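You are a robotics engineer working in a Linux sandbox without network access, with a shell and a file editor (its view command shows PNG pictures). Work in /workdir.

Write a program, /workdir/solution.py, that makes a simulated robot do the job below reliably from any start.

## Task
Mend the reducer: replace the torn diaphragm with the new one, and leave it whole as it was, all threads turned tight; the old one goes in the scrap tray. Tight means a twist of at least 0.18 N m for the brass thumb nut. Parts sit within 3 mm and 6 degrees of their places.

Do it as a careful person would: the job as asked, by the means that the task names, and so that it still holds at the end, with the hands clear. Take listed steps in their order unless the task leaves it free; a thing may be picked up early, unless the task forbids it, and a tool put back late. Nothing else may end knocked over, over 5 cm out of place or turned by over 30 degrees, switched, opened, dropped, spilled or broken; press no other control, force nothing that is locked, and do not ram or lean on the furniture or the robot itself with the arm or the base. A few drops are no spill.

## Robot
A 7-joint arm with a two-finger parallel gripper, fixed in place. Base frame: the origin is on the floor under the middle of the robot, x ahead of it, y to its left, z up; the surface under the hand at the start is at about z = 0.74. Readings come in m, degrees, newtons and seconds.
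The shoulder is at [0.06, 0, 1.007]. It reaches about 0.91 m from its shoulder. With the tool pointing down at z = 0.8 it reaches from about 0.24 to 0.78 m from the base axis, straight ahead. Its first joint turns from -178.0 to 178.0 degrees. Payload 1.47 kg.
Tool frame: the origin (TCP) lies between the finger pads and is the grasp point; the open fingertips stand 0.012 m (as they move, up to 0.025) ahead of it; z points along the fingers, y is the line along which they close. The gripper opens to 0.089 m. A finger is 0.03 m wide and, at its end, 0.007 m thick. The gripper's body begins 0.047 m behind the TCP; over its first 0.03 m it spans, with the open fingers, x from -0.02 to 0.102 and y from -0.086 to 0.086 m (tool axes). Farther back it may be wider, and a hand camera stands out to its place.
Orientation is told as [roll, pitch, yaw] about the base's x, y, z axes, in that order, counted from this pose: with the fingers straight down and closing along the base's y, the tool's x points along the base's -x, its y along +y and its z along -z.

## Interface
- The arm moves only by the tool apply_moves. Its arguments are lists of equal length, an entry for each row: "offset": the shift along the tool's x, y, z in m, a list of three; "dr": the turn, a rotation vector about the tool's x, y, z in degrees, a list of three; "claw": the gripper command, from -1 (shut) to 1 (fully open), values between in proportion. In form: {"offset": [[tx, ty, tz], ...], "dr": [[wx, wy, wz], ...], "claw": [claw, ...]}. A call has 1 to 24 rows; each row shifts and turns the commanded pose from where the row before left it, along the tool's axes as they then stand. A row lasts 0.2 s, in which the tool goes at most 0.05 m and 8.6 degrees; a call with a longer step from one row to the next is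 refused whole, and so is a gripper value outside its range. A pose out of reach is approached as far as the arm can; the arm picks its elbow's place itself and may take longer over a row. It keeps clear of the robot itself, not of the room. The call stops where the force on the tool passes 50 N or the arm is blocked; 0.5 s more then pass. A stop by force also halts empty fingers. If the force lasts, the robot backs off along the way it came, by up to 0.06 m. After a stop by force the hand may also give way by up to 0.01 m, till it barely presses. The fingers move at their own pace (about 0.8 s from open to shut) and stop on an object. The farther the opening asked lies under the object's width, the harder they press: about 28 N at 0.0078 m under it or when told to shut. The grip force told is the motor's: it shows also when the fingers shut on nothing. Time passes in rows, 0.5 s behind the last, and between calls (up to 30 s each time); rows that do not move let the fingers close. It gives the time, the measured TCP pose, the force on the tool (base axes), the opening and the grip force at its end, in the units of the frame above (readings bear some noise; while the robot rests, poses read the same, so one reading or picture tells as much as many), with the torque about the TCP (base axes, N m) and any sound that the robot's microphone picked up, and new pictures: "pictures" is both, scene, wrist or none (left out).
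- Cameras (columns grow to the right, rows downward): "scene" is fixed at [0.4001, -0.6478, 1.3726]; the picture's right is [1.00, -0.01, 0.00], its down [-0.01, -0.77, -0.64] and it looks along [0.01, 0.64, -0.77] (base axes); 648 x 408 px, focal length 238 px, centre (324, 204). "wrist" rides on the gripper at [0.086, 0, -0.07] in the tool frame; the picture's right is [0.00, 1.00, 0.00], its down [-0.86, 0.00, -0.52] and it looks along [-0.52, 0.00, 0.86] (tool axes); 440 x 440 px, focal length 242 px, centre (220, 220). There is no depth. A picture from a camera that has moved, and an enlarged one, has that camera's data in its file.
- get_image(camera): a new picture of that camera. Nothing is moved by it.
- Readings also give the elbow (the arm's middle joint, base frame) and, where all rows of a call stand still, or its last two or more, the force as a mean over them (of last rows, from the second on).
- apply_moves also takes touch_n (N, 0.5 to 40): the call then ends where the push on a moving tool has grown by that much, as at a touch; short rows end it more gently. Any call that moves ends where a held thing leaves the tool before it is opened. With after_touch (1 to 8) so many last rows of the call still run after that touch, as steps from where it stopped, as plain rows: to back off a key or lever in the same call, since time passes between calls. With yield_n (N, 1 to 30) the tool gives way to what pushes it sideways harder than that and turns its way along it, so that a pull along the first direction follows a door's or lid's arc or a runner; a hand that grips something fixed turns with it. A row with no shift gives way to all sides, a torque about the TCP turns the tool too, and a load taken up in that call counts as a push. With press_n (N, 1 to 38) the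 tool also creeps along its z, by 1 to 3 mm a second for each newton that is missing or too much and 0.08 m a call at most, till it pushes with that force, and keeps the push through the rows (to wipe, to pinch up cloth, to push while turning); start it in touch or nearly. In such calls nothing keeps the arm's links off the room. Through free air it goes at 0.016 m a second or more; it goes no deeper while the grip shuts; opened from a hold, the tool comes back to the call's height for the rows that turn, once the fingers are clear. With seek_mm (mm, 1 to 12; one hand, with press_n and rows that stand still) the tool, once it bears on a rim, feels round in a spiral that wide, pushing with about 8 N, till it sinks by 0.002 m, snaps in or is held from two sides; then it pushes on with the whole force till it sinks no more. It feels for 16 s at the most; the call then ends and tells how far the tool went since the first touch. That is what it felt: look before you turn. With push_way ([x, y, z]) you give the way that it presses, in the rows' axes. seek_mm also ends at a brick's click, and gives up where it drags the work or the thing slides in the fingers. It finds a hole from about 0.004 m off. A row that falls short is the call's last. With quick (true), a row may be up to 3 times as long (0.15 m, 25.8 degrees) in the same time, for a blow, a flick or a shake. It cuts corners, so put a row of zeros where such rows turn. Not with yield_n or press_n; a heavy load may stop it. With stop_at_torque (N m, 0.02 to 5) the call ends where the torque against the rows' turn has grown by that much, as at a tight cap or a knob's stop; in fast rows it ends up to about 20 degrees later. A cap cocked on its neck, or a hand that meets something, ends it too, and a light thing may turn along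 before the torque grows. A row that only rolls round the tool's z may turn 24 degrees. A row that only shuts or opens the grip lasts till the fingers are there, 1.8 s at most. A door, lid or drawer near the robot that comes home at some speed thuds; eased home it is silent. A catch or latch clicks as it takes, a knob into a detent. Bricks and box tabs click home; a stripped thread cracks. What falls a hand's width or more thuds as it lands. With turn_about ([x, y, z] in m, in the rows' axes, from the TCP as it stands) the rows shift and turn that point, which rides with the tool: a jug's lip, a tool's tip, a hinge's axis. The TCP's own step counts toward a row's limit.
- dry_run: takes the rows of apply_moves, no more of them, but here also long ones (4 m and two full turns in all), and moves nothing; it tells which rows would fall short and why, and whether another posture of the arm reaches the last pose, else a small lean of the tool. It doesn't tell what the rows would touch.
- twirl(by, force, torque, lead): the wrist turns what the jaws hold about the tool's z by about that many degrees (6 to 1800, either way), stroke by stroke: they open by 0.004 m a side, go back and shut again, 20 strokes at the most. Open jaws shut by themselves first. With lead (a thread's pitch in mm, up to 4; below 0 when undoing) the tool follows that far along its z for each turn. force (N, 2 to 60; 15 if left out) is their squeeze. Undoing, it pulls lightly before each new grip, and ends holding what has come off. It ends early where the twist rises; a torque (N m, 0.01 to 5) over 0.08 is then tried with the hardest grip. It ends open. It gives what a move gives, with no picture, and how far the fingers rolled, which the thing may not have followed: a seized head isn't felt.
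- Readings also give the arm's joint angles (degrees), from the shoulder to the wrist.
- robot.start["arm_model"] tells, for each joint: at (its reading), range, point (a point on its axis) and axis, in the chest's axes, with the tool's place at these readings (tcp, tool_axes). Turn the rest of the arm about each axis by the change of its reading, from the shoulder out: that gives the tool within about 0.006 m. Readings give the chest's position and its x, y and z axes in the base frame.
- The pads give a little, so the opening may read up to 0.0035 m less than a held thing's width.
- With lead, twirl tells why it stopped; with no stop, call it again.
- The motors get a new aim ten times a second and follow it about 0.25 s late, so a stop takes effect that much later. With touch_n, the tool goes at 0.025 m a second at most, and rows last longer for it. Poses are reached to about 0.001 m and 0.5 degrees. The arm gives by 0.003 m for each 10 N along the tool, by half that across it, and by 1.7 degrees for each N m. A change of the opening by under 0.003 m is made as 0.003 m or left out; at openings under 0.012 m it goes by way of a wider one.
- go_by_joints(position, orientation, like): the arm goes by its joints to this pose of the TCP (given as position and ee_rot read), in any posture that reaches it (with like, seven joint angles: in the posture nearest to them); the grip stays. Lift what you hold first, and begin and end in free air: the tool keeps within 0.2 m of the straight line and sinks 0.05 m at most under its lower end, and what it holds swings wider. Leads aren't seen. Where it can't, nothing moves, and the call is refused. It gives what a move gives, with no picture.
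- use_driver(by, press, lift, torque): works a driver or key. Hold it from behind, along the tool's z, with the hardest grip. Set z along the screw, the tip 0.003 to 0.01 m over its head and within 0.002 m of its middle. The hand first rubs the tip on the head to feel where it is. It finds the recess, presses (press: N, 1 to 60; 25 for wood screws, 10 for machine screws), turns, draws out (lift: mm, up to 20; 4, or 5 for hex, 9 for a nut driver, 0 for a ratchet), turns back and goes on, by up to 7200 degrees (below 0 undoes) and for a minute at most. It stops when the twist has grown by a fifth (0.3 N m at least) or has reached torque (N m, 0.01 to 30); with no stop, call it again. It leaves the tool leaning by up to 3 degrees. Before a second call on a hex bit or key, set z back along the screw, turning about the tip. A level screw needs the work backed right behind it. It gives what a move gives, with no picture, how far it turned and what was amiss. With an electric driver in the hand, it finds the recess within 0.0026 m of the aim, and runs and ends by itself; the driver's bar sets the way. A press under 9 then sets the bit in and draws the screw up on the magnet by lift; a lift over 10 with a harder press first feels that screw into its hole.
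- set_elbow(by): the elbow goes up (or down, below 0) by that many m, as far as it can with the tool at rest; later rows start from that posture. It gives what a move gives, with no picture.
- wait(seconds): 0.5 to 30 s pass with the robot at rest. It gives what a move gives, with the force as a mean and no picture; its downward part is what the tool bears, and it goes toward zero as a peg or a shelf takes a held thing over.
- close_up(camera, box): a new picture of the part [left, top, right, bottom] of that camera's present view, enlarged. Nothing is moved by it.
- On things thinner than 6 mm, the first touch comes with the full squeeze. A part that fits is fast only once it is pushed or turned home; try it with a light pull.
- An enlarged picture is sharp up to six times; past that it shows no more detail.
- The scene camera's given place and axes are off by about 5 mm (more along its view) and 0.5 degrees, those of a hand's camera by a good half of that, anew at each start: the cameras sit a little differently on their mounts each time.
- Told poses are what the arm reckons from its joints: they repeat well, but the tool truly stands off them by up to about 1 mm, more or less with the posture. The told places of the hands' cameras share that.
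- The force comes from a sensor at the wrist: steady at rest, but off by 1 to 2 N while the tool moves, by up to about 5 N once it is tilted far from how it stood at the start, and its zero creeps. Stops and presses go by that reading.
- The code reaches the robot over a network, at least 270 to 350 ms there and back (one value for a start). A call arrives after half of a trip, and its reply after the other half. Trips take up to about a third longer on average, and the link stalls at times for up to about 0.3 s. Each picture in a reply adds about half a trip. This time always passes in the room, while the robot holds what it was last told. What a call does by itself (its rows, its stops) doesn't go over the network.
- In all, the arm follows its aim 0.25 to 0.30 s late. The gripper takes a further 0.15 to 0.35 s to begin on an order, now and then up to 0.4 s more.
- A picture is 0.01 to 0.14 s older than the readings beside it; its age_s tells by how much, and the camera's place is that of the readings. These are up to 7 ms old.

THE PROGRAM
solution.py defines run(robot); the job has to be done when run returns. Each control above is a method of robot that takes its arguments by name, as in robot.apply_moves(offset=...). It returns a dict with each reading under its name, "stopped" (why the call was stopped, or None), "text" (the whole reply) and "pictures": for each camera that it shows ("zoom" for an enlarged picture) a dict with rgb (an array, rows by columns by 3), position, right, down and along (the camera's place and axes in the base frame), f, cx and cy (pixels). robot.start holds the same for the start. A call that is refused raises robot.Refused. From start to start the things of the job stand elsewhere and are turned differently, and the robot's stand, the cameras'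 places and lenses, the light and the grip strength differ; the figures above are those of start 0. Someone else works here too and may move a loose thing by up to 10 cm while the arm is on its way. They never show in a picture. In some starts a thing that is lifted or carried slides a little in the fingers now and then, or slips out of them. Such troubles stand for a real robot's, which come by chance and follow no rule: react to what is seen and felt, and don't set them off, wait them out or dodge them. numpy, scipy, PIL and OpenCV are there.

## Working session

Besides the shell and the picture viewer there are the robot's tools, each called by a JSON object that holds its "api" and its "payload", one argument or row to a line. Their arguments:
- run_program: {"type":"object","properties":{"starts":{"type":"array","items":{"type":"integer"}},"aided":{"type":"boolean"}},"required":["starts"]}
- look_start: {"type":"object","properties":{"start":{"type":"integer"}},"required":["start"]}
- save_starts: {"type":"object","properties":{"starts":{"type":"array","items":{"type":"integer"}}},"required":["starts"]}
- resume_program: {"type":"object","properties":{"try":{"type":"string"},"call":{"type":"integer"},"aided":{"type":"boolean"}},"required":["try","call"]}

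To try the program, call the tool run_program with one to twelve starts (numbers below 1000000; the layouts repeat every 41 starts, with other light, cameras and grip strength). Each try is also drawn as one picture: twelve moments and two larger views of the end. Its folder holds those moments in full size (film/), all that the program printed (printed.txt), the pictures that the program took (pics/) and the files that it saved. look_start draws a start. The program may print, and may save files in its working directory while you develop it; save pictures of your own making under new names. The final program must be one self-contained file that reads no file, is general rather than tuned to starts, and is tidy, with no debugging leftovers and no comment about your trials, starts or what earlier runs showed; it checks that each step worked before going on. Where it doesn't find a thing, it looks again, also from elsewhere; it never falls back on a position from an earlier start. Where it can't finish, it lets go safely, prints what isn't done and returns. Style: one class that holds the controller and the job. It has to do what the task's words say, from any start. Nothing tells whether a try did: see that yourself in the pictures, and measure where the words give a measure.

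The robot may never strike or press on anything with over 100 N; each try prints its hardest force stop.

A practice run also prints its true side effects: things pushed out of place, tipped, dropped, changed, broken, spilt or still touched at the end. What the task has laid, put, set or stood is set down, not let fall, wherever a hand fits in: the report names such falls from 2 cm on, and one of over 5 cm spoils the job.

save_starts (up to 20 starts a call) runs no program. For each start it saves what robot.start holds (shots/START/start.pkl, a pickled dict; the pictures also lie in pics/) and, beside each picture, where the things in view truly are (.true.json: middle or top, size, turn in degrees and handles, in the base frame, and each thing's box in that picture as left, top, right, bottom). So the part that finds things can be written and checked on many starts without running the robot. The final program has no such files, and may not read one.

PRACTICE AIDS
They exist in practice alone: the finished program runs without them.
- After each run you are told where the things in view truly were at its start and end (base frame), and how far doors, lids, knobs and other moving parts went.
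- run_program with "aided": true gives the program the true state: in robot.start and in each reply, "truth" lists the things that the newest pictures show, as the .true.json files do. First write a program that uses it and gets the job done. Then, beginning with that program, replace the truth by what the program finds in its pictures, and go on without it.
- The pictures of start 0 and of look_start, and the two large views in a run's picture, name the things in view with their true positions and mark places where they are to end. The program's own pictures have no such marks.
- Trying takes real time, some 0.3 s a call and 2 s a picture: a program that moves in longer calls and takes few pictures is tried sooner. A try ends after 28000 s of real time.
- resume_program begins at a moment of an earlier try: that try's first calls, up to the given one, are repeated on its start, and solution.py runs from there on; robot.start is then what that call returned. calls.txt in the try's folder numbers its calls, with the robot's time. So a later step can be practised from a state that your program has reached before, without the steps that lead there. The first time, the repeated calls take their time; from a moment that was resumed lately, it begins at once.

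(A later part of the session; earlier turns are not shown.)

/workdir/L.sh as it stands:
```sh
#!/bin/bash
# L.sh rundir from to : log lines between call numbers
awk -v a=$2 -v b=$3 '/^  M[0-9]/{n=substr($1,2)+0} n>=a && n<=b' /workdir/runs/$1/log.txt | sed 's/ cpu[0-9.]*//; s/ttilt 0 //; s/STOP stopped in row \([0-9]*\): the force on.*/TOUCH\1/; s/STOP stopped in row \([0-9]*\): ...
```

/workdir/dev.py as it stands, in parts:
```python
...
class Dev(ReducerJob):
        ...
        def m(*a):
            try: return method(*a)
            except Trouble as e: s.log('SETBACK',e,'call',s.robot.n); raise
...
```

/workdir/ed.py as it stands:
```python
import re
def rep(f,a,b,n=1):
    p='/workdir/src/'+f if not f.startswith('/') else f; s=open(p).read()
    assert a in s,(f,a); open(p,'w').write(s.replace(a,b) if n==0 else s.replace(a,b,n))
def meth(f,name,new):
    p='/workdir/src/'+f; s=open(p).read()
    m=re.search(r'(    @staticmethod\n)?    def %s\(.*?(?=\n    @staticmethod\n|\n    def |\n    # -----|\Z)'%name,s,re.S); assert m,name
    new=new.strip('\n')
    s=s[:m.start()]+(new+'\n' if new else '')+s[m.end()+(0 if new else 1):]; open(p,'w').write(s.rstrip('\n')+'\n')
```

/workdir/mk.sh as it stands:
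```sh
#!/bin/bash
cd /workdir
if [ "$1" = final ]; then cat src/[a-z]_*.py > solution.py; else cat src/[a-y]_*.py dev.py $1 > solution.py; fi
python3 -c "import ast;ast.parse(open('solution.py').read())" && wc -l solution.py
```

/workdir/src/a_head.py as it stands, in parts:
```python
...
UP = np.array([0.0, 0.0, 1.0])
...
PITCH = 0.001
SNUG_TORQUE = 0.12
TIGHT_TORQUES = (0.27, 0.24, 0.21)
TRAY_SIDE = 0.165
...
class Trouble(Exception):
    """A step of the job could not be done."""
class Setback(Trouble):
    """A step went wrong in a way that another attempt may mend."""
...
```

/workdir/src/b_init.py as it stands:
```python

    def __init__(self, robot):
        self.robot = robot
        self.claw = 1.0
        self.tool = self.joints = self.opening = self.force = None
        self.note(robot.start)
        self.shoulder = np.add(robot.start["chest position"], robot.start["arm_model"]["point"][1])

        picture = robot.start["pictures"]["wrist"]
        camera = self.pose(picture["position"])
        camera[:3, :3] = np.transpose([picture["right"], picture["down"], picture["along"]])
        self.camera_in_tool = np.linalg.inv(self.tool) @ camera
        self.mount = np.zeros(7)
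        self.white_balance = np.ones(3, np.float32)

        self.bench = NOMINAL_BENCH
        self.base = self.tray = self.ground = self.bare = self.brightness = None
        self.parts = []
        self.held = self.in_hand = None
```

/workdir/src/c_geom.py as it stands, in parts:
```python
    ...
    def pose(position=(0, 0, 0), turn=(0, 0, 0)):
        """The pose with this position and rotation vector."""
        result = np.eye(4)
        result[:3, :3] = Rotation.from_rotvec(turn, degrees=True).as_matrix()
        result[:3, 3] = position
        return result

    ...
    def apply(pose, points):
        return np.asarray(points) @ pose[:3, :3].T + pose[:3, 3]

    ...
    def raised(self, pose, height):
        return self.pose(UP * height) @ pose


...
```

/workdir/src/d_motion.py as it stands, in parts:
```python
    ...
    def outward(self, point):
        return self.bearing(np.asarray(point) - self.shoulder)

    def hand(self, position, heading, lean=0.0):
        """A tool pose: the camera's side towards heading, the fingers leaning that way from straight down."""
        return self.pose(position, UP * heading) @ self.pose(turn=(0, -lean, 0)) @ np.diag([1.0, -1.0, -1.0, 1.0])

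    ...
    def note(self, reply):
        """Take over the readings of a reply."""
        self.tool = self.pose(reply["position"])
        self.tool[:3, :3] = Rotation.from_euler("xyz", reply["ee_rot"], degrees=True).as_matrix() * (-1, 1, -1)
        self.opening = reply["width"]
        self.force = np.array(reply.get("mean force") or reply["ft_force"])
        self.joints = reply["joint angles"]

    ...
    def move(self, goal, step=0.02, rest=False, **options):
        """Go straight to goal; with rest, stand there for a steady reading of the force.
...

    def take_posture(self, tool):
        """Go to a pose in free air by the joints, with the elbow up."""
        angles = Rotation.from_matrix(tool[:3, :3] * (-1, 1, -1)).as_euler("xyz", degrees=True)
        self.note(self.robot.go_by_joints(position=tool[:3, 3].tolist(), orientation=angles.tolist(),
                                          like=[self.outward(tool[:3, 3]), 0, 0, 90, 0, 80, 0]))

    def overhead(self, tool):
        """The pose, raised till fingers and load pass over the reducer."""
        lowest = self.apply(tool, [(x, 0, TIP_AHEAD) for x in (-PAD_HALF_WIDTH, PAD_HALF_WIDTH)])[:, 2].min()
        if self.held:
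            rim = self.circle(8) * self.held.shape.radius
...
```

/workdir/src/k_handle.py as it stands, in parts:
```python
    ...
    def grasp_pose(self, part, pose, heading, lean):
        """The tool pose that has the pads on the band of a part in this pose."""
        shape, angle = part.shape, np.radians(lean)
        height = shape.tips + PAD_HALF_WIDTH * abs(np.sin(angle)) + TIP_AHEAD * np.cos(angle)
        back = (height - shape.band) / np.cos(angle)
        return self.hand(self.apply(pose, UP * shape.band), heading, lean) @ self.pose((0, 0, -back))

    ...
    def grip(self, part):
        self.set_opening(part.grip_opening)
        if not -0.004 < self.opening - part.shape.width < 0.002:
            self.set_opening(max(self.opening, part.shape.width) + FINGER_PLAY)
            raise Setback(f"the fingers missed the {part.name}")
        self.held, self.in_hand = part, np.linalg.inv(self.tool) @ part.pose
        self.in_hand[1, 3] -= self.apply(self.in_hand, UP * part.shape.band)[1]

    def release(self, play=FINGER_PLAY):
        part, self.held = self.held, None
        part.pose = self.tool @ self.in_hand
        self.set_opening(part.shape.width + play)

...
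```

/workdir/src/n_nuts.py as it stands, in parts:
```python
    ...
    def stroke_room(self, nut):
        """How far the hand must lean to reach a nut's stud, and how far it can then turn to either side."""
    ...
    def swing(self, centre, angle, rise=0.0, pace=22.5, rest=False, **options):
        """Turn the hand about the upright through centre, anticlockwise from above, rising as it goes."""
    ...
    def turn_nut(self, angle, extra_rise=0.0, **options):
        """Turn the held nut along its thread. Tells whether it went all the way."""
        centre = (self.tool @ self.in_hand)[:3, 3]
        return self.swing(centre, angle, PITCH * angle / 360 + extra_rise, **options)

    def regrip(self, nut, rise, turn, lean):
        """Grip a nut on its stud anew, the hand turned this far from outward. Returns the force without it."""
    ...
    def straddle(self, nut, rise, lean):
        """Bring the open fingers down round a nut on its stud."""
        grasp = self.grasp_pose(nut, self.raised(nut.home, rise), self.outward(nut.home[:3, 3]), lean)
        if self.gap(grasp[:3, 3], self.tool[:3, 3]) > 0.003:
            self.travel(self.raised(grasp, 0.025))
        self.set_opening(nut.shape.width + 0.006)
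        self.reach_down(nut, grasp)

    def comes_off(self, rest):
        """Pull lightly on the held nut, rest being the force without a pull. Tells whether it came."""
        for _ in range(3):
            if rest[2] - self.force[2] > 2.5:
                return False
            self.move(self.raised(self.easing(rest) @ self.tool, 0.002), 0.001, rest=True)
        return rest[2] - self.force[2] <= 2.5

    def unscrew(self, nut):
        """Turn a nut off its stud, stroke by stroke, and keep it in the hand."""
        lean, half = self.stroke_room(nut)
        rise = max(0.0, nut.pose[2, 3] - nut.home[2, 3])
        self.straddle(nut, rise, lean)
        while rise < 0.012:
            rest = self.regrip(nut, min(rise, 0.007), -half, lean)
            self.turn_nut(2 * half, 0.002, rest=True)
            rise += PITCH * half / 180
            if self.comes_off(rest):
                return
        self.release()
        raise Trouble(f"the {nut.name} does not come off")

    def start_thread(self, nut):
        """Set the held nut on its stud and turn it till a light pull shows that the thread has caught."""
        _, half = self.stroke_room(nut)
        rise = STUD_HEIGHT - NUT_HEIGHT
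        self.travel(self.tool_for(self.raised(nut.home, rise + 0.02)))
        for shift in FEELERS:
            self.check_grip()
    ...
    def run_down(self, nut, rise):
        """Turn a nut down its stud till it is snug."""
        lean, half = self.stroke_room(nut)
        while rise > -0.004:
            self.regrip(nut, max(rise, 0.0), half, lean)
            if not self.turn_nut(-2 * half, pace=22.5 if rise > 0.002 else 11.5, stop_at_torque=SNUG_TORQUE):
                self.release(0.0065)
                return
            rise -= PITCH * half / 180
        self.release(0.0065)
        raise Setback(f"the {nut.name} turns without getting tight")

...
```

```bash
cd /workdir && nproc; ./L.sh 016_start1 136 152; grep -A14 "STEP tighten" runs/016_start0/log.txt | cut -c1-190 | head -40
```

```text
2
M137 t316 travel<measure p[.6794,.1527,.8918] r[-.3,.1,-166.4] F[-.1,.1,.4] Mz.01 w.0347 g0 j[7,-4,2]  
M138 t317 travel<measure p[.6809,.1506,.8696] r[-.2,.1,-166.4] F[-.6,.2,.4] Mz.00 w.0347 g0 j[7,-5,2]  
F30 measure nut sh .85 p[680.6,151.7,805.0] tilt 1.1 ERR [.3,-.4,.5] z[.805,.83]
F31 measure nut sh .84 p[680.4,151.6,805.3] tilt .0 ERR [.3,-.4,.8] z[.805,.83]
M140 t320 straddle<unscrew p[.6809,.1507,.87] r[-.2,.1,-166.4] F[-.6,.0,.2] Mz.00 w.0316 g0 j[7,-5,2]  
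M141 t322 reach_down<straddle p[.6805,.152,.8375] r[-.2,.1,-166.4] F[-.3,.3,.7] Mz.01 w.0316 g0 j[7,-5,3]  
M142 t324 swing<regrip p[.6806,.1522,.8375] r[-.1,-.1,58.7] F[-.3,.0,-.1] Mz.00 w.0316 g0 j[-18,13,127]  
M143 t325 regrip<unscrew p[.6804,.1518,.8389] r[-.2,-.1,58.9] F[-.6,.3,.4] Mz.00 w.0316 g0 j[-18,13,127]  
M144 t327 grip<regrip p[.6802,.1521,.8389] r[-.1,-.1,58.9] F[-2.4,.5,1.1] Mz.00 w.0255 g28 j[-18,13,127]  
M145 t328 swing<turn_nut p[.6807,.1526,.8362] r[-.1,.0,63.7] F[.7,1.1,.8] Mz.07 w.0252 g29 j[-17,13,122] TOUCH2
M146 t330 comes_off<unscrew p[.6807,.1526,.8362] r[.0,.1,63.7] F[-.3,.5,-4.1] Mz.10 w.0252 g28 j[-17,13,122]  EXTRA {'stops so far': '1,the hardest at 50 N'}
M147 t332 release<regrip p[.6811,.1524,.8372] r[.0,.0,63.7] F[-.8,.2,.3] Mz.01 w.0323 g0 j[-17,13,122]  EXTRA {'stops so far': '1,the hardest at 50 N'}
M148 t333 swing<regrip p[.6806,.1524,.8409] r[.1,.0,58.7] F[-1.0,.4,.1] Mz-.01 w.0323 g0 j[-18,13,127]  EXTRA {'stops so far': '1,the hardest at 50 N'}
M149 t334 regrip<unscrew p[.6801,.1514,.8388] r[.1,.0,58.7] F[-.3,.3,.3] Mz.00 w.0323 g0 j[-18,13,127]  EXTRA {'stops so far': '1,the hardest at 50 N'}
M150 t336 grip<regrip p[.68,.1514,.8389] r[.1,.0,58.7] F[-2.2,.4,1.6] Mz.02 w.0255 g27 j[-18,13,127]  EXTRA {'stops so far': '1,the hardest at 50 N'}
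M151 t340 swing<turn_nut p[.6799,.1517,.84] r[.1,-.2,-31.2] F[-3.3,.9,-2.5] Mz.00 w.0255 g28 j[31,-24,-121]  EXTRA {'stops so far': '1,the hardest at 50 N'}
M152 t342 comes_off<unscrew p[.6798,.1517,.84] r[.1,-.2,-31.4] F[-.3,.8,-8.5] Mz.03 w.0255 g28 j[31,-24,-121]  EXTRA {'stops so far': '1,the hardest at 50 N'}
STEP tighten far thumb nut call 670 t 1440.9
  M671 t1443 travel<straddle p[0.4781, -0.4114, 0.8937] r[0.1, 0.1, 135.3] F[0.5, 0.1, -0.3] Mz0.00 w0.0354 g0 j[-13, 7, -4]  
  M672 t1445 travel<straddle p[0.5802, -0.4387, 0.8927] r[0.0, -0.2, 139.7] F[0.8, -0.5, 0.3] Mz0.00 w0.0354 g0 j[-10, 8, -3]  
  M673 t1447 travel<straddle p[0.5808, -0.438, 0.8633] r[0.0, -0.2, 139.8] F[0.8, -0.4, 0.3] Mz0.00 w0.0354 g0 j[-10, 8, -3]  
  M674 t1448 straddle<tighten p[0.5807, -0.4381, 0.8636] r[0.0, -0.1, 139.8] F[0.7, -0.3, 0.1] Mz0.00 w0.0320 g0 j[-10, 8, -3]  
  M675 t1450 reach_down<straddle p[0.58, -0.4384, 0.8393] r[0.0, -0.2, 139.8] F[0.6, -0.3, 0.2] Mz0.01 w0.0320 g0 j[-10, 8, -4]  
  M676 t1452 swing<regrip p[0.5805, -0.438, 0.8391] r[0.1, -0.1, 170.4] F[0.8, -0.1, 0.1] Mz0.00 w0.0320 g0 j[-5, 4, -32]  
  M677 t1453 grip<regrip p[0.5801, -0.4385, 0.8392] r[0.1, -0.2, 170.2] F[0.5, 0.3, 0.8] Mz0.01 w0.0255 g28 j[-5, 4, -32]  
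  M678 t1458 swing<turn_nut p[0.5803, -0.4387, 0.8389] r[0.0, -0.1, 144.5] F[1.3, -0.6, 0.2] Mz-0.11 w0.0248 g28 j[-9, 8, -8] STOP stopped in row 11: the torque grew by the amount asked; the
  M679 t1459 release<tighten p[0.5803, -0.4387, 0.8389] r[0.0, -0.1, 145.1] F[0.9, -0.2, 0.0] Mz0.01 w0.0326 g0 j[-9, 8, -8]  
STEP tighten left thumb nut call 679 t 1459.1
  M680 t1461 travel<straddle p[0.58, -0.4391, 0.8927] r[0.0, -0.1, 145.0] F[1.0, -0.7, -0.6] Mz0.01 w0.0326 g0 j[-9, 7, -8]  
  M681 t1462 travel<straddle p[0.5531, -0.3377, 0.8932] r[0.1, 0.1, 145.4] F[0.8, -0.3, 0.1] Mz0.00 w0.0326 g0 j[-10, 5, -3]  
  M682 t1464 travel<straddle p[0.5533, -0.3381, 0.8639] r[0.0, 0.0, 145.4] F[0.8, -0.3, 0.3] Mz0.00 w0.0326 g0 j[-9, 5, -3]  
  M683 t1466 straddle<tighten p[0.5534, -0.3383, 0.8644] r[0.0, 0.0, 145.4] F[0.9, -0.3, 0.2] Mz0.00 w0.0326 g0 j[-9, 5, -3]  
  M684 t1468 reach_down<straddle p[0.5522, -0.338, 0.8383] r[0.0, 0.0, 145.4] F[0.9, -0.2, 0.1] Mz0.01 w0.0326 g0 j[-9, 6, -3]  
  M685 t1469 swing<regrip p[0.5525, -0.3382, 0.8396] r[0.1, 0.0, 175.8] F[0.4, -0.5, 0.2] Mz0.00 w0.0326 g0 j[-4, 2, -31]  
  M686 t1471 grip<regrip p[0.5526, -0.3381, 0.8386] r[0.1, 0.0, 175.7] F[0.9, -0.2, 0.0] Mz0.11 w0.0252 g28 j[-4, 2, -31]  
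  M687 t1473 swing<turn_nut p[0.5526, -0.3381, 0.8386] r[0.1, 0.0, 167.9] F[1.0, -0.1, 0.2] Mz0.13 w0.0252 g28 j[-5, 3, -24] STOP stopped in row 4: the torque grew by the amount asked; the c
  M688 t1475 release<tighten p[0.5526, -0.3381, 0.8386] r[0.1, 0.0, 168.0] F[0.8, -0.3, 0.0] Mz-0.01 w0.0323 g0 j[-5, 3, -24]  
STEP tighten right thumb nut call 688 t 1475.0
  M689 t1477 travel<straddle p[0.553, -0.3378, 0.8931] r[0.1, 0.0, 168.0] F[1.0, -0.4, -0.2] Mz0.00 w0.0323 g0 j[-5, 3, -24]  
  M690 t1478 travel<straddle p[0.479, -0.4124, 0.8929] r[0.0, 0.0, 135.8] F[1.0, 0.0, -0.2] Mz0.01 w0.0323 g0 j[-13, 7, -4]  
  M691 t1480 travel<straddle p[0.4798, -0.4119, 0.8641] r[0.1, 0.0, 136.0] F[1.0, -0.1, 0.0] Mz0.00 w0.0323 g0 j[-13, 7, -5]  
  M692 t1482 straddle<tighten p[0.4797, -0.4119, 0.8641] r[0.1, 0.0, 136.0] F[0.9, -0.1, -0.1] Mz0.00 w0.0323 g0 j[-13, 7, -5]  
  M693 t1484 reach_down<straddle p[0.4799, -0.4117, 0.8386] r[0.1, -0.1, 135.5] F[0.5, -0.4, 0.2] Mz0.00 w0.0323 g0 j[-13, 8, -5]  
  M694 t1485 swing<regrip p[0.4804, -0.4114, 0.8386] r[0.2, -0.1, 165.4] F[0.9, -0.3, -0.2] Mz-0.01 w0.0323 g0 j[-7, 4, -32]  
  M695 t1486 regrip<tighten p[0.479, -0.4127, 0.8395] r[0.2, -0.1, 165.1] F[0.9, -0.4, 0.1] Mz0.01 w0.0323 g0 j[-7, 4, -32]  
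  M696 t1488 grip<regrip p[0.4795, -0.4117, 0.8395] r[0.0, -0.2, 165.3] F[0.4, 2.1, 0.6] Mz0.00 w0.0255 g28 j[-7, 4, -32]  
  M697 t1489 swing<turn_nut p[0.4795, -0.4117, 0.8392] r[-0.1, -0.3, 161.0] F[1.8, 0.7, -0.2] Mz-0.18 w0.0255 g28 j[-8, 5, -28] STOP stopped in row 3: the torque grew by the amount asked; th
  M698 t1490 release<tighten p[0.4795, -0.4118, 0.8393] r[-0.1, -0.3, 161.2] F[0.9, -0.5, 0.0] Mz0.00 w0.0323 g0 j[-8, 5, -29]  
  M699 t1492 travel<withdraw p[0.4788, -0.4117, 0.8927] r[-0.1, -0.3, 161.1] F[0.4, -0.2, -0.5] Mz-0.01 w0.0323 g0 j[-9, 4, -28]  
  M700 t1494 travel<withdraw p[0.5083, -0.3726, 0.9848] r[-0.1, 20.0, 140.4] F[0.5, -0.8, -0.9] Mz0.00 w0.0323 g0 j[-10, 2, -1]  
END t 1493.9
```

```bash
cd /workdir && ls; ls runs/016_start1 | grep -v pkl; sed -n 140,148p runs/016_start1/calls.txt | cut -c1-300; cat x1.py x2.py
```

```text
L.sh
base.py
dev.py
e1.py
e2.py
e3.py
e4.py
e5.py
e6.py
e7.py
e8.py
ed.py
m.py
mk.sh
mont.py
off.py
pics
runs
shots
solution.py
src
start0
t_cal.py
t_coarse.py
t_col.py
t_map.py
tab.py
v.py
x1.py
x2.py
calls.txt
film
film.png
log.txt
pics
printed.txt
solution.py
140 319.7 s apply_moves
141 322.2 s apply_moves
142 324.2 s apply_moves
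143 325.3 s apply_moves
144 326.7 s apply_moves
145 327.8 s apply_moves
146 329.9 s apply_moves
147 332.1 s apply_moves
148 333.2 s apply_moves

def run(robot):
    robot.start['pictures']=robot.get_image(camera='wrist')['pictures']; robot.start.setdefault('arm_model',{'point':[0,[.06,0,0]]})
    j=Dev(robot); j.claw=j.claw_for(.023); j.robot.log=lambda *a:0
    def T(tag):
        o=j.robot.get_image(camera='wrist'); cv2.imwrite(tag+'.png',o['pictures']['wrist']['rgb'][...,::-1])
        j.log(tag,r1(j.tool[:3,3]),j.opening,j.robot.last['grip_force'],j.force,[(t['centre'],t['size'],t['yaw'],t['tilt'],t['foot_top_z']) for t in o['truth'] if t['name']=='diaphragm'])
    g=j.tool.copy()
    for w in (.0135,.013,.012):
        j.set_opening(w); j.move(j.raised(g,.012),.004); j.note(j.robot.wait(seconds=4)); T('w%d'%(w*1e4)); j.move(g,.004); j.set_opening(.023)
    j.set_opening(0)
    P=j.pose([.7513,.1774,.7392],UP*(56+90-120-.2)); ih=np.linalg.inv(j.tool)@P; ih[1,3]=.0003
    j.move(j.raised(g,.13)); H=j.pose([.7097,0,.7977])@np.linalg.inv(ih)
    j.move(j.raised(H,.07)); j.move(j.raised(H,.03)); j.move(j.raised(H,.018),.004); T('above')
    for k in range(6):
        r=j.move(j.raised(j.tool,-.003),.001); j.feel(); T('d%d'%k)
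    j.set_opening(.023); j.feel(); T('open'); j.move(j.raised(j.tool,.05)); T('up')
    G=j.raised(H,.06)
    def E(): m=np.linalg.inv(G)@j.tool; return str(r1(m[:3,3])+r1(Rotation.from_matrix(m[:3,:3]).as_rotvec(degrees=True),1))
    for name,seq in (('diag',[j.pose((0,.0015,-.004),(1,0,1))]),('diag2',[j.pose((.001,.001,-.004),(.7,.7,.7)),j.pose((.0005,.0005,-.002),(.35,.35,.35))]),('z',[j.pose((0,0,-.004))]),
        ('diag3',[j.pose((0,.002,-.004),(-1,0,1.5))]*2+[j.pose((0,.001,-.002),(-.5,0,.75))])):
        out=[]
        for k in range(5): j.follow([G@d for d in seq]+[G]); out.append(E())
        j.log(name,*out)
    for ax in (2,0):
        out=[]
        for d in [1,.1,.1,.1,.3,-.05,-.05,-.05,-.05,-.05,-.1,-.3,.3,-.3,1,-1]:
            a=j.tool; j.follow([j.tool@j.pose(turn=np.eye(3)[ax]*d)]); out.append((d,r1(Rotation.from_matrix((np.linalg.inv(a)@j.tool)[:3,:3]).as_rotvec(degrees=True),1)[ax]))
        j.log(out)

def run(robot):
    robot.start['pictures']=robot.get_image(camera='wrist')['pictures']; robot.start.setdefault('arm_model',{'point':[0,[.06,0,0]]})
    j=Dev(robot); j.claw=-1; j.robot.log=lambda *a:0
    def T(tag):
        o=j.robot.get_image(camera='wrist')
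        j.log(tag,r1(j.tool[:3,3]),j.opening,j.force,j.moment,[(t['centre'],t['yaw'],t['tilt']) for t in o['truth'] if t['name']=='torn diaphragm'])
    g=j.tool.copy(); j.feel(); T('0')
    for k in range(6):
        j.follow(j.line(j.tool,j.raised(j.tool,.0019),.0005)); f=j.force; j.feel(); T('u%d %s'%(k,f))
    j.move(g,.0005); j.set_opening(.023); j.feel(); T('open')
    for dx,dy in((0,.001),(.001,0),(0,0)):
        j.move(j.raised(g,.005)); j.move(j.pose((dx,dy,0))@g,.002); j.set_opening(0); j.feel(); T('G')
        for k in range(2):
            r=j.move(j.raised(j.tool,.005),.001,touch_n=8); f=j.force; j.feel(); T('v%d %s %s'%(k,r,f))
        j.move(j.pose((dx,dy,0))@g,.0005); j.set_opening(.023); j.note(robot.wait(seconds=3))
```

```bash
cd /workdir && cat > p1.py <<'EOF'
from ed import *
rep('a_head.py','TIGHT_TORQUES = (0.27, 0.24, 0.21)','TIGHT_TORQUE = 0.2\nAIMED_TORQUE = 0.25')
rep('b_init.py','self.opening = self.force = None','self.opening = self.force = self.moment = None')
rep('d_motion.py','''        self.joints = reply["joint angles"]''','''        self.moment = np.array(reply["moment"])
        self.joints = reply["joint angles"]''')
meth('d_motion.py','take_posture','''
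    def take_posture(self, tool):
        """Go to a pose in free air with the elbow up, or in the present posture if there is no way to that."""
        angles = Rotation.from_matrix(tool[:3, :3] * (-1, 1, -1)).as_euler("xyz", degrees=True)
        try:
            self.note(self.robot.go_by_joints(position=tool[:3, 3].tolist(), orientation=angles.tolist(),
                                              like=[self.outward(tool[:3, 3]), 0, 0, 90, 0, 80, 0]))
        except self.robot.Refused:
            self.move(tool)
''')
meth('n_nuts.py','regrip','''
    def wind(self, nut, rise, turn, lean):
        """Put the open fingers round a nut on its stud, the hand turned this far from outward."""
        if self.held:
            self.release(0.0065)
        nut.pose = self.raised(nut.home, rise)
        heading = self.outward(nut.home[:3, 3]) + turn
        if abs(heading - self.heading(self.tool)) > 2:
            self.swing(nut.home[:3, 3] if lean else self.tool[:3, 3], heading - self.heading(self.tool))
        grasp = self.grasp_pose(nut, nut.pose, self.heading(self.tool), lean)
        if np.abs(self.apply(grasp - self.tool, [UP * 0.02, -UP * 0.03])).max() > 0.0008:
            self.move(grasp)
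''')
meth('n_nuts.py','unscrew','''
    def unscrew(self, nut):
        """Turn a nut off its stud, stroke by stroke, and keep it in the hand."""
        lean, half = self.stroke_room(nut)
        rise = max(0.0, nut.pose[2, 3] - nut.home[2, 3])
        self.straddle(nut, rise, lean)
        loosening = 40
        while rise < 0.012:
            self.wind(nut, min(rise, 0.007), -half, lean)
            rest = self.force
            self.grip(nut)
            if loosening:
                self.turn_nut(loosening, pace=4)
            self.turn_nut(2 * half - loosening, 0.002, rest=True)
            rise, loosening = rise + PITCH * half / 180, 0
            if self.comes_off(rest):
                return
        self.release()
        raise Trouble(f"the {nut.name} does not come off")
''')
rep('n_nuts.py','''            self.regrip(nut, max(rise, 0.0), half, lean)
''','''            self.wind(nut, max(rise, 0.0), half, lean)
            self.grip(nut)
''')
meth('n_nuts.py','tighten','''
    def twist(self, nut):
        """The torque on the hand about a nut's stud, anticlockwise from above."""
        return (self.moment + np.cross(self.tool[:3, 3] - nut.home[:3, 3], self.force))[2]

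    def tighten(self, nut):
        """Turn a snug nut on, a few degrees at a time, till the resting wrist feels the full torque."""
        lean, _ = self.stroke_room(nut)
        self.straddle(nut, 0.0, lean)
        self.wind(nut, 0.0, 45, lean)
        rest, highest = self.twist(nut), 0.0
        self.grip(nut)
        for _ in range(30):
            self.turn_nut(-3, pace=1.5)
            highest = max(highest, self.twist(nut) - rest)
            if highest >= AIMED_TORQUE:
                break
        self.release(0.0065)
        if highest < TIGHT_TORQUE:
            raise Setback(f"the {nut.name} does not get tight")
        print(f"The {nut.name} is tightened to {highest:.2f} N m.")
''')
EOF
python3 p1.py && ./mk.sh
```

```text
1283 solution.py
```

{"api": "run_program", "payload": {
  "starts": [6,7,8,9,10,11,12,13,14,15,16,17],
  "aided": true
}}

```text
start 6: the program ran to its end; ended at 1451 s after 697 calls; force stops 0; side effects: none; picture: runs/017_start6/film.png
truly, at the start (base frame, m): diaphragm middle [0.703, -0.376, 0.751], turned -159.0 degrees; reducer cover middle [0.476, -0.476, 0.827], turned -135.0 degrees; brass thumb nut middle [0.509, -0.509, 0.817], turned -135.0 degrees; brass thumb nut middle [0.482, -0.409, 0.817], turned -135.0 degrees; brass thumb nut middle [0.409, -0.482, 0.817], turned -135.0 degrees; torn diaphragm middle [0.476, -0.476, 0.809], turned -135.0 degrees; scrap top [0.404, -0.691, 0.744], turned -131.0 degrees; temperature sensor middle [0.724, -0.181, 0.765], turned -135.0 degrees
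truly, at the end (base frame, m): diaphragm middle [0.476, -0.476, 0.809], turned -135.0 degrees; reducer cover middle [0.476, -0.476, 0.827], turned -135.0 degrees; brass thumb nut middle [0.509, -0.509, 0.817], turned 66.0 degrees; brass thumb nut middle [0.482, -0.409, 0.817], turned 66.0 degrees; brass thumb nut middle [0.409, -0.482, 0.817], turned 59.0 degrees; torn diaphragm middle [0.401, -0.704, 0.755], turned -148.0 degrees; scrap top [0.404, -0.691, 0.744], turned -131.0 degrees; scrap tray middle [0.404, -0.691, 0.757], turned -131.0 degrees; reducer leaflet middle [0.67, -0.745, 0.873], turned -138.0 degrees
The far thumb nut is tightened to 0.32 N m.
The left thumb nut is tightened to 0.39 N m.
The right thumb nut is tightened to 0.25 N m.
The diaphragm is replaced and the reducer is whole and tight.

start 7: the program ran to its end; ended at 1484 s after 687 calls; force stops 0; side effects: none; picture: runs/017_start7/film.png
truly, at the start (base frame, m): diaphragm middle [0.534, 0.355, 0.751], turned 121.0 degrees; reducer cover middle [0.673, 0.2, 0.827], turned -90.0 degrees; brass thumb nut middle [0.72, 0.2, 0.817], turned -90.0 degrees; brass thumb nut middle [0.63, 0.252, 0.817], turned -90.0 degrees; brass thumb nut middle [0.63, 0.148, 0.817], turned -90.0 degrees; torn diaphragm middle [0.673, 0.2, 0.809], turned -90.0 degrees; scrap top [0.708, -0.026, 0.744], turned -89.0 degrees
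truly, at the end (base frame, m): diaphragm middle [0.654, 0.189, 0.809], turned 150.0 degrees; reducer cover middle [0.673, 0.2, 0.827], turned -90.0 degrees; brass thumb nut middle [0.72, 0.2, 0.817], turned 105.0 degrees; brass thumb nut middle [0.63, 0.252, 0.817], turned 117.0 degrees; brass thumb nut middle [0.559, -0.031, 0.752], turned 53.0 degrees; torn diaphragm middle [0.715, -0.041, 0.755], turned -111.0 degrees; scrap top [0.71, -0.026, 0.744], turned -90.0 degrees; scrap tray middle [0.71, -0.026, 0.757], turned -90.0 degrees; reducer leaflet middle [0.978, 0.275, 0.873], turned -82.0 degrees
truly, parts that move: brown carton left top flap turns from 90 (shut) to 0 (open) degrees: 0 at the start, 0 to 0 on the way, 0 at the end
Trying again: the right thumb nut slipped out of the fingers.
Trying again: the fingers missed the right thumb nut.
Trying again: the fingers missed the right thumb nut.
Trying again: the fingers missed the right thumb nut.
Trying again: the fingers missed the right thumb nut.
Stopped: the fingers missed the right thumb nut. Not done: screw on the right thumb nut, tighten the far thumb nut, tighten the left thumb nut, tighten the right thumb nut.

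start 8: the program ran to its end; ended at 1691 s after 793 calls; force stops 0; side effects: none; picture: runs/017_start8/film.png
truly, at the start (base frame, m): diaphragm middle [0.373, -0.556, 0.751], turned 112.0 degrees; reducer cover middle [0.2, -0.673, 0.827], turned -180.0 degrees; brass thumb nut middle [0.2, -0.72, 0.817], turned -180.0 degrees; brass thumb nut middle [0.252, -0.63, 0.817], turned -180.0 degrees; brass thumb nut middle [0.148, -0.63, 0.817], turned -180.0 degrees; torn diaphragm middle [0.2, -0.673, 0.809], turned -180.0 degrees; scrap top [0.0, -0.705, 0.744], turned 170.0 degrees
truly, at the end (base frame, m): diaphragm middle [0.189, -0.654, 0.809], turned 60.0 degrees; reducer cover middle [0.2, -0.673, 0.827], turned 180.0 degrees; brass thumb nut middle [0.2, -0.72, 0.817], turned -100.0 degrees; brass thumb nut middle [0.252, -0.63, 0.817], turned 12.0 degrees; brass thumb nut middle [0.148, -0.63, 0.817], turned -100.0 degrees; torn diaphragm middle [-0.009, -0.705, 0.755], turned 162.0 degrees; scrap top [-0.014, -0.705, 0.744], turned 171.0 degrees; scrap tray middle [-0.014, -0.705, 0.757], turned 171.0 degrees; reducer leaflet middle [0.146, -0.961, 0.873], turned 179.0 degrees
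The far thumb nut is tightened to 0.26 N m.
The left thumb nut is tightened to 0.28 N m.
The right thumb nut is tightened to 0.27 N m.
The diaphragm is replaced and the reducer is whole and tight.

start 9: the program ran to its end; ended at 1606 s after 762 calls; force stops 0; side effects: none; picture: runs/017_start9/film.png
truly, at the start (base frame, m): diaphragm middle [0.637, 0.327, 0.751], turned -1.0 degrees; reducer cover middle [0.673, 0.15, 0.827], turned -90.0 degrees; brass thumb nut middle [0.72, 0.15, 0.817], turned -90.0 degrees; brass thumb nut middle [0.63, 0.202, 0.817], turned -90.0 degrees; brass thumb nut middle [0.63, 0.098, 0.817], turned -90.0 degrees; torn diaphragm middle [0.673, 0.15, 0.809], turned -90.0 degrees; scrap top [0.74, -0.065, 0.744], turned -100.0 degrees; nozzle set box middle [0.415, -0.49, 0.757], turned 3.0 degrees
truly, at the end (base frame, m): diaphragm middle [0.654, 0.161, 0.809], turned 30.0 degrees; reducer cover middle [0.673, 0.15, 0.827], turned -90.0 degrees; brass thumb nut middle [0.72, 0.15, 0.817], turned 126.0 degrees; brass thumb nut middle [0.63, 0.202, 0.817], turned 105.0 degrees; brass thumb nut middle [0.63, 0.098, 0.817], turned 109.0 degrees; torn diaphragm middle [0.741, -0.073, 0.755], turned -111.0 degrees; scrap top [0.74, -0.065, 0.744], turned -100.0 degrees; scrap tray middle [0.74, -0.065, 0.757], turned -100.0 degrees; reducer leaflet middle [1.019, 0.073, 0.873], turned -95.0 degrees; temperature sensor middle [0.64, 0.534, 0.765], turned -90.0 degrees
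truly, parts that move: brown carton front top flap turns from 90 (shut) to 0 (open) degrees: 0 at the start, 0 to 0 on the way, 0 at the end
Trying again: the new diaphragm slipped out of the fingers.
Trying again: the new diaphragm slipped out of the fingers.
Trying again: the cover slipped out of the fingers.
The far thumb nut is tightened to 0.32 N m.
The left thumb nut is tightened to 0.25 N m.
The right thumb nut is tightened to 0.27 N m.
The diaphragm is replaced and the reducer is whole and tight.

start 10: the program ran to its end; ended at 633 s after 371 calls; force stops 0; side effects: rd nut on the floor; picture: runs/017_start10/film.png
truly, at the start (base frame, m): diaphragm middle [0.598, 0.191, 0.751], turned 55.0 degrees; reducer cover middle [0.673, 0.0, 0.827], turned -90.0 degrees; brass thumb nut middle [0.72, 0.0, 0.817], turned -90.0 degrees; brass thumb nut middle [0.63, 0.052, 0.817], turned -90.0 degrees; brass thumb nut middle [0.63, -0.052, 0.817], turned -90.0 degrees; torn diaphragm middle [0.673, 0.0, 0.809], turned -90.0 degrees; scrap top [0.724, -0.195, 0.744], turned -75.0 degrees
truly, at the end (base frame, m): diaphragm middle [0.598, 0.191, 0.751], turned 55.0 degrees; reducer cover middle [0.673, 0.0, 0.827], turned -90.0 degrees; brass thumb nut middle [0.495, -0.115, 0.752], turned 120.0 degrees; brass thumb nut middle [0.63, -0.052, 0.817], turned -90.0 degrees; torn diaphragm middle [0.673, 0.0, 0.809], turned -90.0 degrees; scrap top [0.724, -0.195, 0.744], turned -75.0 degrees; scrap tray middle [0.724, -0.195, 0.757], turned -75.0 degrees; reducer leaflet middle [0.988, -0.079, 0.873], turned -88.0 degrees; temperature sensor middle [0.64, 0.384, 0.765], turned -90.0 degrees
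Trying again: the left thumb nut slipped out of the fingers.
Trying again: the left thumb nut was not found.
Trying again: the left thumb nut was not found.
Trying again: the left thumb nut was not found.
Stopped: the arm was stopped on its way. Not done: take off the left thumb nut, take off the right thumb nut, take off the cover, take off the spring, take off the spring seat, scrap the torn diaphragm, fit the new diaphragm, fit the spring seat, fit the spring, fit the cover, screw on the far thumb nut, screw on the left thumb nut, screw on the right thumb nut, tighten the far thumb nut, tighten the left thumb nut, tighten the right thumb nut.

start 11: the program ran to its end; ended at 40 s after 23 calls; force stops 0; side effects: none; picture: runs/017_start11/film.png
truly, at the start (base frame, m): diaphragm middle [0.758, -0.265, 0.751], turned 77.0 degrees; reducer cover middle [0.546, -0.405, 0.827], turned -135.0 degrees; brass thumb nut middle [0.58, -0.438, 0.817], turned -135.0 degrees; brass thumb nut middle [0.553, -0.338, 0.817], turned -135.0 degrees; brass thumb nut middle [0.479, -0.412, 0.817], turned -135.0 degrees; torn diaphragm middle [0.546, -0.405, 0.809], turned -135.0 degrees; scrap top [0.411, -0.583, 0.744], turned -139.0 degrees
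truly, at the end (base frame, m): diaphragm middle [0.758, -0.265, 0.751], turned 77.0 degrees; reducer cover middle [0.546, -0.405, 0.827], turned -135.0 degrees; brass thumb nut middle [0.58, -0.438, 0.817], turned -135.0 degrees; brass thumb nut middle [0.553, -0.338, 0.817], turned -135.0 degrees; brass thumb nut middle [0.479, -0.412, 0.817], turned -135.0 degrees; torn diaphragm middle [0.546, -0.405, 0.809], turned -135.0 degrees; scrap top [0.411, -0.583, 0.744], turned -139.0 degrees; scrap tray middle [0.411, -0.583, 0.757], turned -139.0 degrees; reducer leaflet middle [0.801, -0.623, 0.873], turned -139.0 degrees
Stopped: there is no room to put the cover down. Not done: the whole job.

start 12: the program ran to its end; ended at 1497 s after 678 calls; force stops 0; side effects: none; picture: runs/017_start12/film.png
truly, at the start (base frame, m): diaphragm middle [0.515, 0.164, 0.751], turned 14.0 degrees; reducer cover middle [0.673, 0.05, 0.827], turned -90.0 degrees; brass thumb nut middle [0.72, 0.05, 0.817], turned -90.0 degrees; brass thumb nut middle [0.63, 0.102, 0.817], turned -90.0 degrees; brass thumb nut middle [0.63, -0.002, 0.817], turned -90.0 degrees; torn diaphragm middle [0.673, 0.05, 0.809], turned -90.0 degrees; scrap top [0.68, -0.151, 0.744], turned -77.0 degrees
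truly, at the end (base frame, m): diaphragm middle [0.654, 0.062, 0.809], turned 30.0 degrees; reducer cover middle [0.673, 0.05, 0.827], turned -90.0 degrees; brass thumb nut middle [0.72, 0.05, 0.817], turned 116.0 degrees; brass thumb nut middle [0.63, 0.102, 0.817], turned 117.0 degrees; brass thumb nut middle [0.63, -0.002, 0.817], turned 115.0 degrees; torn diaphragm middle [0.695, -0.167, 0.755], turned -108.0 degrees; scrap top [0.68, -0.151, 0.744], turned -77.0 degrees; scrap tray middle [0.68, -0.151, 0.757], turned -77.0 degrees; reducer leaflet middle [0.957, 0.152, 0.873], turned -90.0 degrees
truly, parts that move: brown carton left top flap turns from 90 (shut) to 0 (open) degrees: 0 at the start, 0 to 0 on the way, 0 at the end; brown carton front top flap turns from 90 (shut) to 0 (open) degrees: 0 at the start, 0 to 0 on the way, 0 at the end
The far thumb nut is tightened to 0.32 N m.
The left thumb nut is tightened to 0.33 N m.
The right thumb nut is tightened to 0.27 N m.
The diaphragm is replaced and the reducer is whole and tight.

start 13: the program ran to its end; ended at 1463 s after 688 calls; force stops 0; side effects: none; picture: runs/017_start13/film.png
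truly, at the start (base frame, m): diaphragm middle [0.679, -0.321, 0.751], turned -53.0 degrees; reducer cover middle [0.476, -0.476, 0.827], turned -135.0 degrees; brass thumb nut middle [0.509, -0.509, 0.817], turned -135.0 degrees; brass thumb nut middle [0.482, -0.409, 0.817], turned -135.0 degrees; brass thumb nut middle [0.409, -0.482, 0.817], turned -135.0 degrees; torn diaphragm middle [0.476, -0.476, 0.809], turned -135.0 degrees; scrap top [0.362, -0.664, 0.744], turned -125.0 degrees; scrap tray middle [0.362, -0.664, 0.757], turned -125.0 degrees
truly, at the end (base frame, m): diaphragm middle [0.47, -0.455, 0.809], turned -15.0 degrees; reducer cover middle [0.476, -0.476, 0.827], turned -135.0 degrees; brass thumb nut middle [0.509, -0.509, 0.817], turned 65.0 degrees; brass thumb nut middle [0.482, -0.409, 0.817], turned 69.0 degrees; brass thumb nut middle [0.409, -0.482, 0.817], turned 59.0 degrees; torn diaphragm middle [0.359, -0.684, 0.755], turned -149.0 degrees; scrap top [0.362, -0.664, 0.744], turned -125.0 degrees; scrap tray middle [0.362, -0.664, 0.757], turned -125.0 degrees; reducer leaflet middle [0.715, -0.715, 0.873], turned -123.0 degrees
The far thumb nut is tightened to 0.26 N m.
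The left thumb nut is tightened to 0.30 N m.
The right thumb nut is tightened to 0.31 N m.
The diaphragm is replaced and the reducer is whole and tight.

start 14: the program ran to its end; ended at 1910 s after 1056 calls; force stops 0; side effects: none; picture: runs/017_start14/film.png
truly, at the start (base frame, m): diaphragm middle [0.553, 0.171, 0.751], turned -81.0 degrees; reducer cover middle [0.673, 0.0, 0.827], turned -90.0 degrees; brass thumb nut middle [0.72, 0.0, 0.817], turned -90.0 degrees; brass thumb nut middle [0.63, 0.052, 0.817], turned -90.0 degrees; brass thumb nut middle [0.63, -0.052, 0.817], turned -90.0 degrees; torn diaphragm middle [0.673, 0.0, 0.809], turned -90.0 degrees; scrap top [0.696, -0.203, 0.744], turned -96.0 degrees
truly, at the end (base frame, m): diaphragm middle [0.673, -0.001, 0.809], turned -90.0 degrees; spring seat middle [0.66, -0.001, 0.809], turned -89.0 degrees; reducer spring middle [0.659, -0.001, 0.825], turned -89.0 degrees; reducer cover middle [0.473, 0.004, 0.767], turned -90.0 degrees; brass thumb nut middle [0.495, -0.115, 0.752], turned 120.0 degrees; brass thumb nut middle [0.543, -0.164, 0.752], turned 115.0 degrees; brass thumb nut middle [0.446, 0.129, 0.752], turned 156.0 degrees; torn diaphragm middle [0.697, -0.212, 0.755], turned -108.0 degrees; scrap top [0.696, -0.203, 0.744], turned -96.0 degrees; scrap tray middle [0.696, -0.203, 0.757], turned -96.0 degrees; reducer leaflet middle [1.013, -0.056, 0.873], turned -109.0 degrees
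truly, parts that move: brown carton left top flap turns from 90 (shut) to 0 (open) degrees: 0 at the start, 0 to 0 on the way, 0 at the end; brown carton front top flap turns from 90 (shut) to 0 (open) degrees: 0 at the start, 0 to 0 on the way, 0 at the end; brown carton back top flap turns from 90 (shut) to 0 (open) degrees: 0 at the start, 0 to 0 on the way, 0 at the end
Trying again: something is in the way under the spring.
Trying again: something is in the way under the spring.
Trying again: something is in the way under the spring.
Trying again: something is in the way under the spring.
Trying again: the spring seat was not found.
Trying again: the spring seat was not found.
Trying again: the spring seat was not found.
Trying again: the spring seat was not found.
Trying again: the spring was not found.
Trying again: the spring was not found.
Trying again: the spring was not found.
Trying again: the spring was not found.
Stopped: the spring was not found. Not done: fit the spring, fit the cover, screw on the far thumb nut, screw on the left thumb nut, screw on the right thumb nut, tighten the far thumb nut, tighten the left thumb nut, tighten the right thumb nut.

start 15: the program ran to its end; ended at 1850 s after 814 calls; force stops 0; side effects: none; picture: runs/017_start15/film.png
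truly, at the start (base frame, m): diaphragm middle [0.273, 0.473, 0.751], turned -30.0 degrees; reducer cover middle [0.476, 0.547, 0.827], turned -45.0 degrees; brass thumb nut middle [0.509, 0.58, 0.817], turned -45.0 degrees; brass thumb nut middle [0.409, 0.553, 0.817], turned -45.0 degrees; brass thumb nut middle [0.482, 0.48, 0.817], turned -45.0 degrees; torn diaphragm middle [0.476, 0.547, 0.809], turned -45.0 degrees; scrap top [0.583, 0.367, 0.744], turned -46.0 degrees
truly, at the end (base frame, m): diaphragm middle [0.476, 0.546, 0.809], turned -45.0 degrees; reducer cover middle [0.476, 0.546, 0.827], turned -45.0 degrees; brass thumb nut middle [0.509, 0.58, 0.817], turned 28.0 degrees; brass thumb nut middle [0.409, 0.553, 0.817], turned 169.0 degrees; brass thumb nut middle [0.482, 0.48, 0.817], turned 160.0 degrees; torn diaphragm middle [0.596, 0.363, 0.755], turned -62.0 degrees; scrap top [0.583, 0.367, 0.744], turned -46.0 degrees; scrap tray middle [0.583, 0.367, 0.757], turned -46.0 degrees; reducer leaflet middle [0.587, 0.818, 0.873], turned -40.0 degrees; temperature sensor middle [0.181, 0.795, 0.765], turned -45.0 degrees
The far thumb nut is tightened to 0.26 N m.
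The left thumb nut is tightened to 0.29 N m.
The right thumb nut is tightened to 0.30 N m.
The diaphragm is replaced and the reducer is whole and tight.

start 16: the program ran to its end; ended at 1454 s after 693 calls; force stops 0; side effects: none; picture: runs/017_start16/film.png
truly, at the start (base frame, m): diaphragm middle [0.622, -0.319, 0.751], turned 88.0 degrees; reducer cover middle [0.476, -0.476, 0.827], turned -135.0 degrees; brass thumb nut middle [0.509, -0.509, 0.817], turned -135.0 degrees; brass thumb nut middle [0.482, -0.409, 0.817], turned -135.0 degrees; brass thumb nut middle [0.409, -0.482, 0.817], turned -135.0 degrees; torn diaphragm middle [0.476, -0.476, 0.809], turned -135.0 degrees; scrap top [0.367, -0.649, 0.744], turned -144.0 degrees
truly, at the end (base frame, m): diaphragm middle [0.454, -0.47, 0.809], turned 105.0 degrees; reducer cover middle [0.476, -0.476, 0.827], turned -135.0 degrees; brass thumb nut middle [0.509, -0.509, 0.817], turned 64.0 degrees; brass thumb nut middle [0.482, -0.409, 0.817], turned 69.0 degrees; brass thumb nut middle [0.409, -0.482, 0.817], turned 58.0 degrees; torn diaphragm middle [0.364, -0.652, 0.755], turned -150.0 degrees; scrap top [0.367, -0.649, 0.744], turned -144.0 degrees; scrap tray middle [0.367, -0.649, 0.757], turned -144.0 degrees; reducer leaflet middle [0.673, -0.75, 0.873], turned -151.0 degrees; temperature sensor middle [0.724, -0.181, 0.765], turned -135.0 degrees
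The far thumb nut is tightened to 0.27 N m.
The left thumb nut is tightened to 0.30 N m.
The right thumb nut is tightened to 0.32 N m.
The diaphragm is replaced and the reducer is whole and tight.

start 17: the program ran to its end; ended at 1493 s after 683 calls; force stops 0; side effects: none; picture: runs/017_start17/film.png
truly, at the start (base frame, m): diaphragm middle [0.404, -0.311, 0.751], turned -160.0 degrees; reducer cover middle [0.476, -0.476, 0.827], turned -135.0 degrees; brass thumb nut middle [0.509, -0.509, 0.817], turned -135.0 degrees; brass thumb nut middle [0.482, -0.409, 0.817], turned -135.0 degrees; brass thumb nut middle [0.409, -0.482, 0.817], turned -135.0 degrees; scrap top [0.333, -0.626, 0.744], turned -125.0 degrees; temperature sensor middle [0.724, -0.181, 0.765], turned -135.0 degrees; plunger middle [0.751, -0.154, 0.757], turned -135.0 degrees; plunger middle [0.778, -0.127, 0.757], turned -135.0 degrees; plunger middle [0.805, -0.1, 0.757], turned -135.0 degrees
truly, at the end (base frame, m): diaphragm middle [0.476, -0.476, 0.809], turned -135.0 degrees; reducer cover middle [0.476, -0.475, 0.827], turned -135.0 degrees; brass thumb nut middle [0.509, -0.509, 0.817], turned 64.0 degrees; brass thumb nut middle [0.482, -0.409, 0.817], turned 73.0 degrees; brass thumb nut middle [0.409, -0.482, 0.817], turned 58.0 degrees; torn diaphragm middle [0.33, -0.644, 0.755], turned -150.0 degrees; scrap top [0.333, -0.626, 0.744], turned -125.0 degrees; scrap tray middle [0.333, -0.626, 0.757], turned -125.0 degrees; reducer leaflet middle [0.755, -0.612, 0.873], turned -134.0 degrees
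The far thumb nut is tightened to 0.31 N m.
The left thumb nut is tightened to 0.25 N m.
The right thumb nut is tightened to 0.25 N m.
The diaphragm is replaced and the reducer is whole and tight.
```

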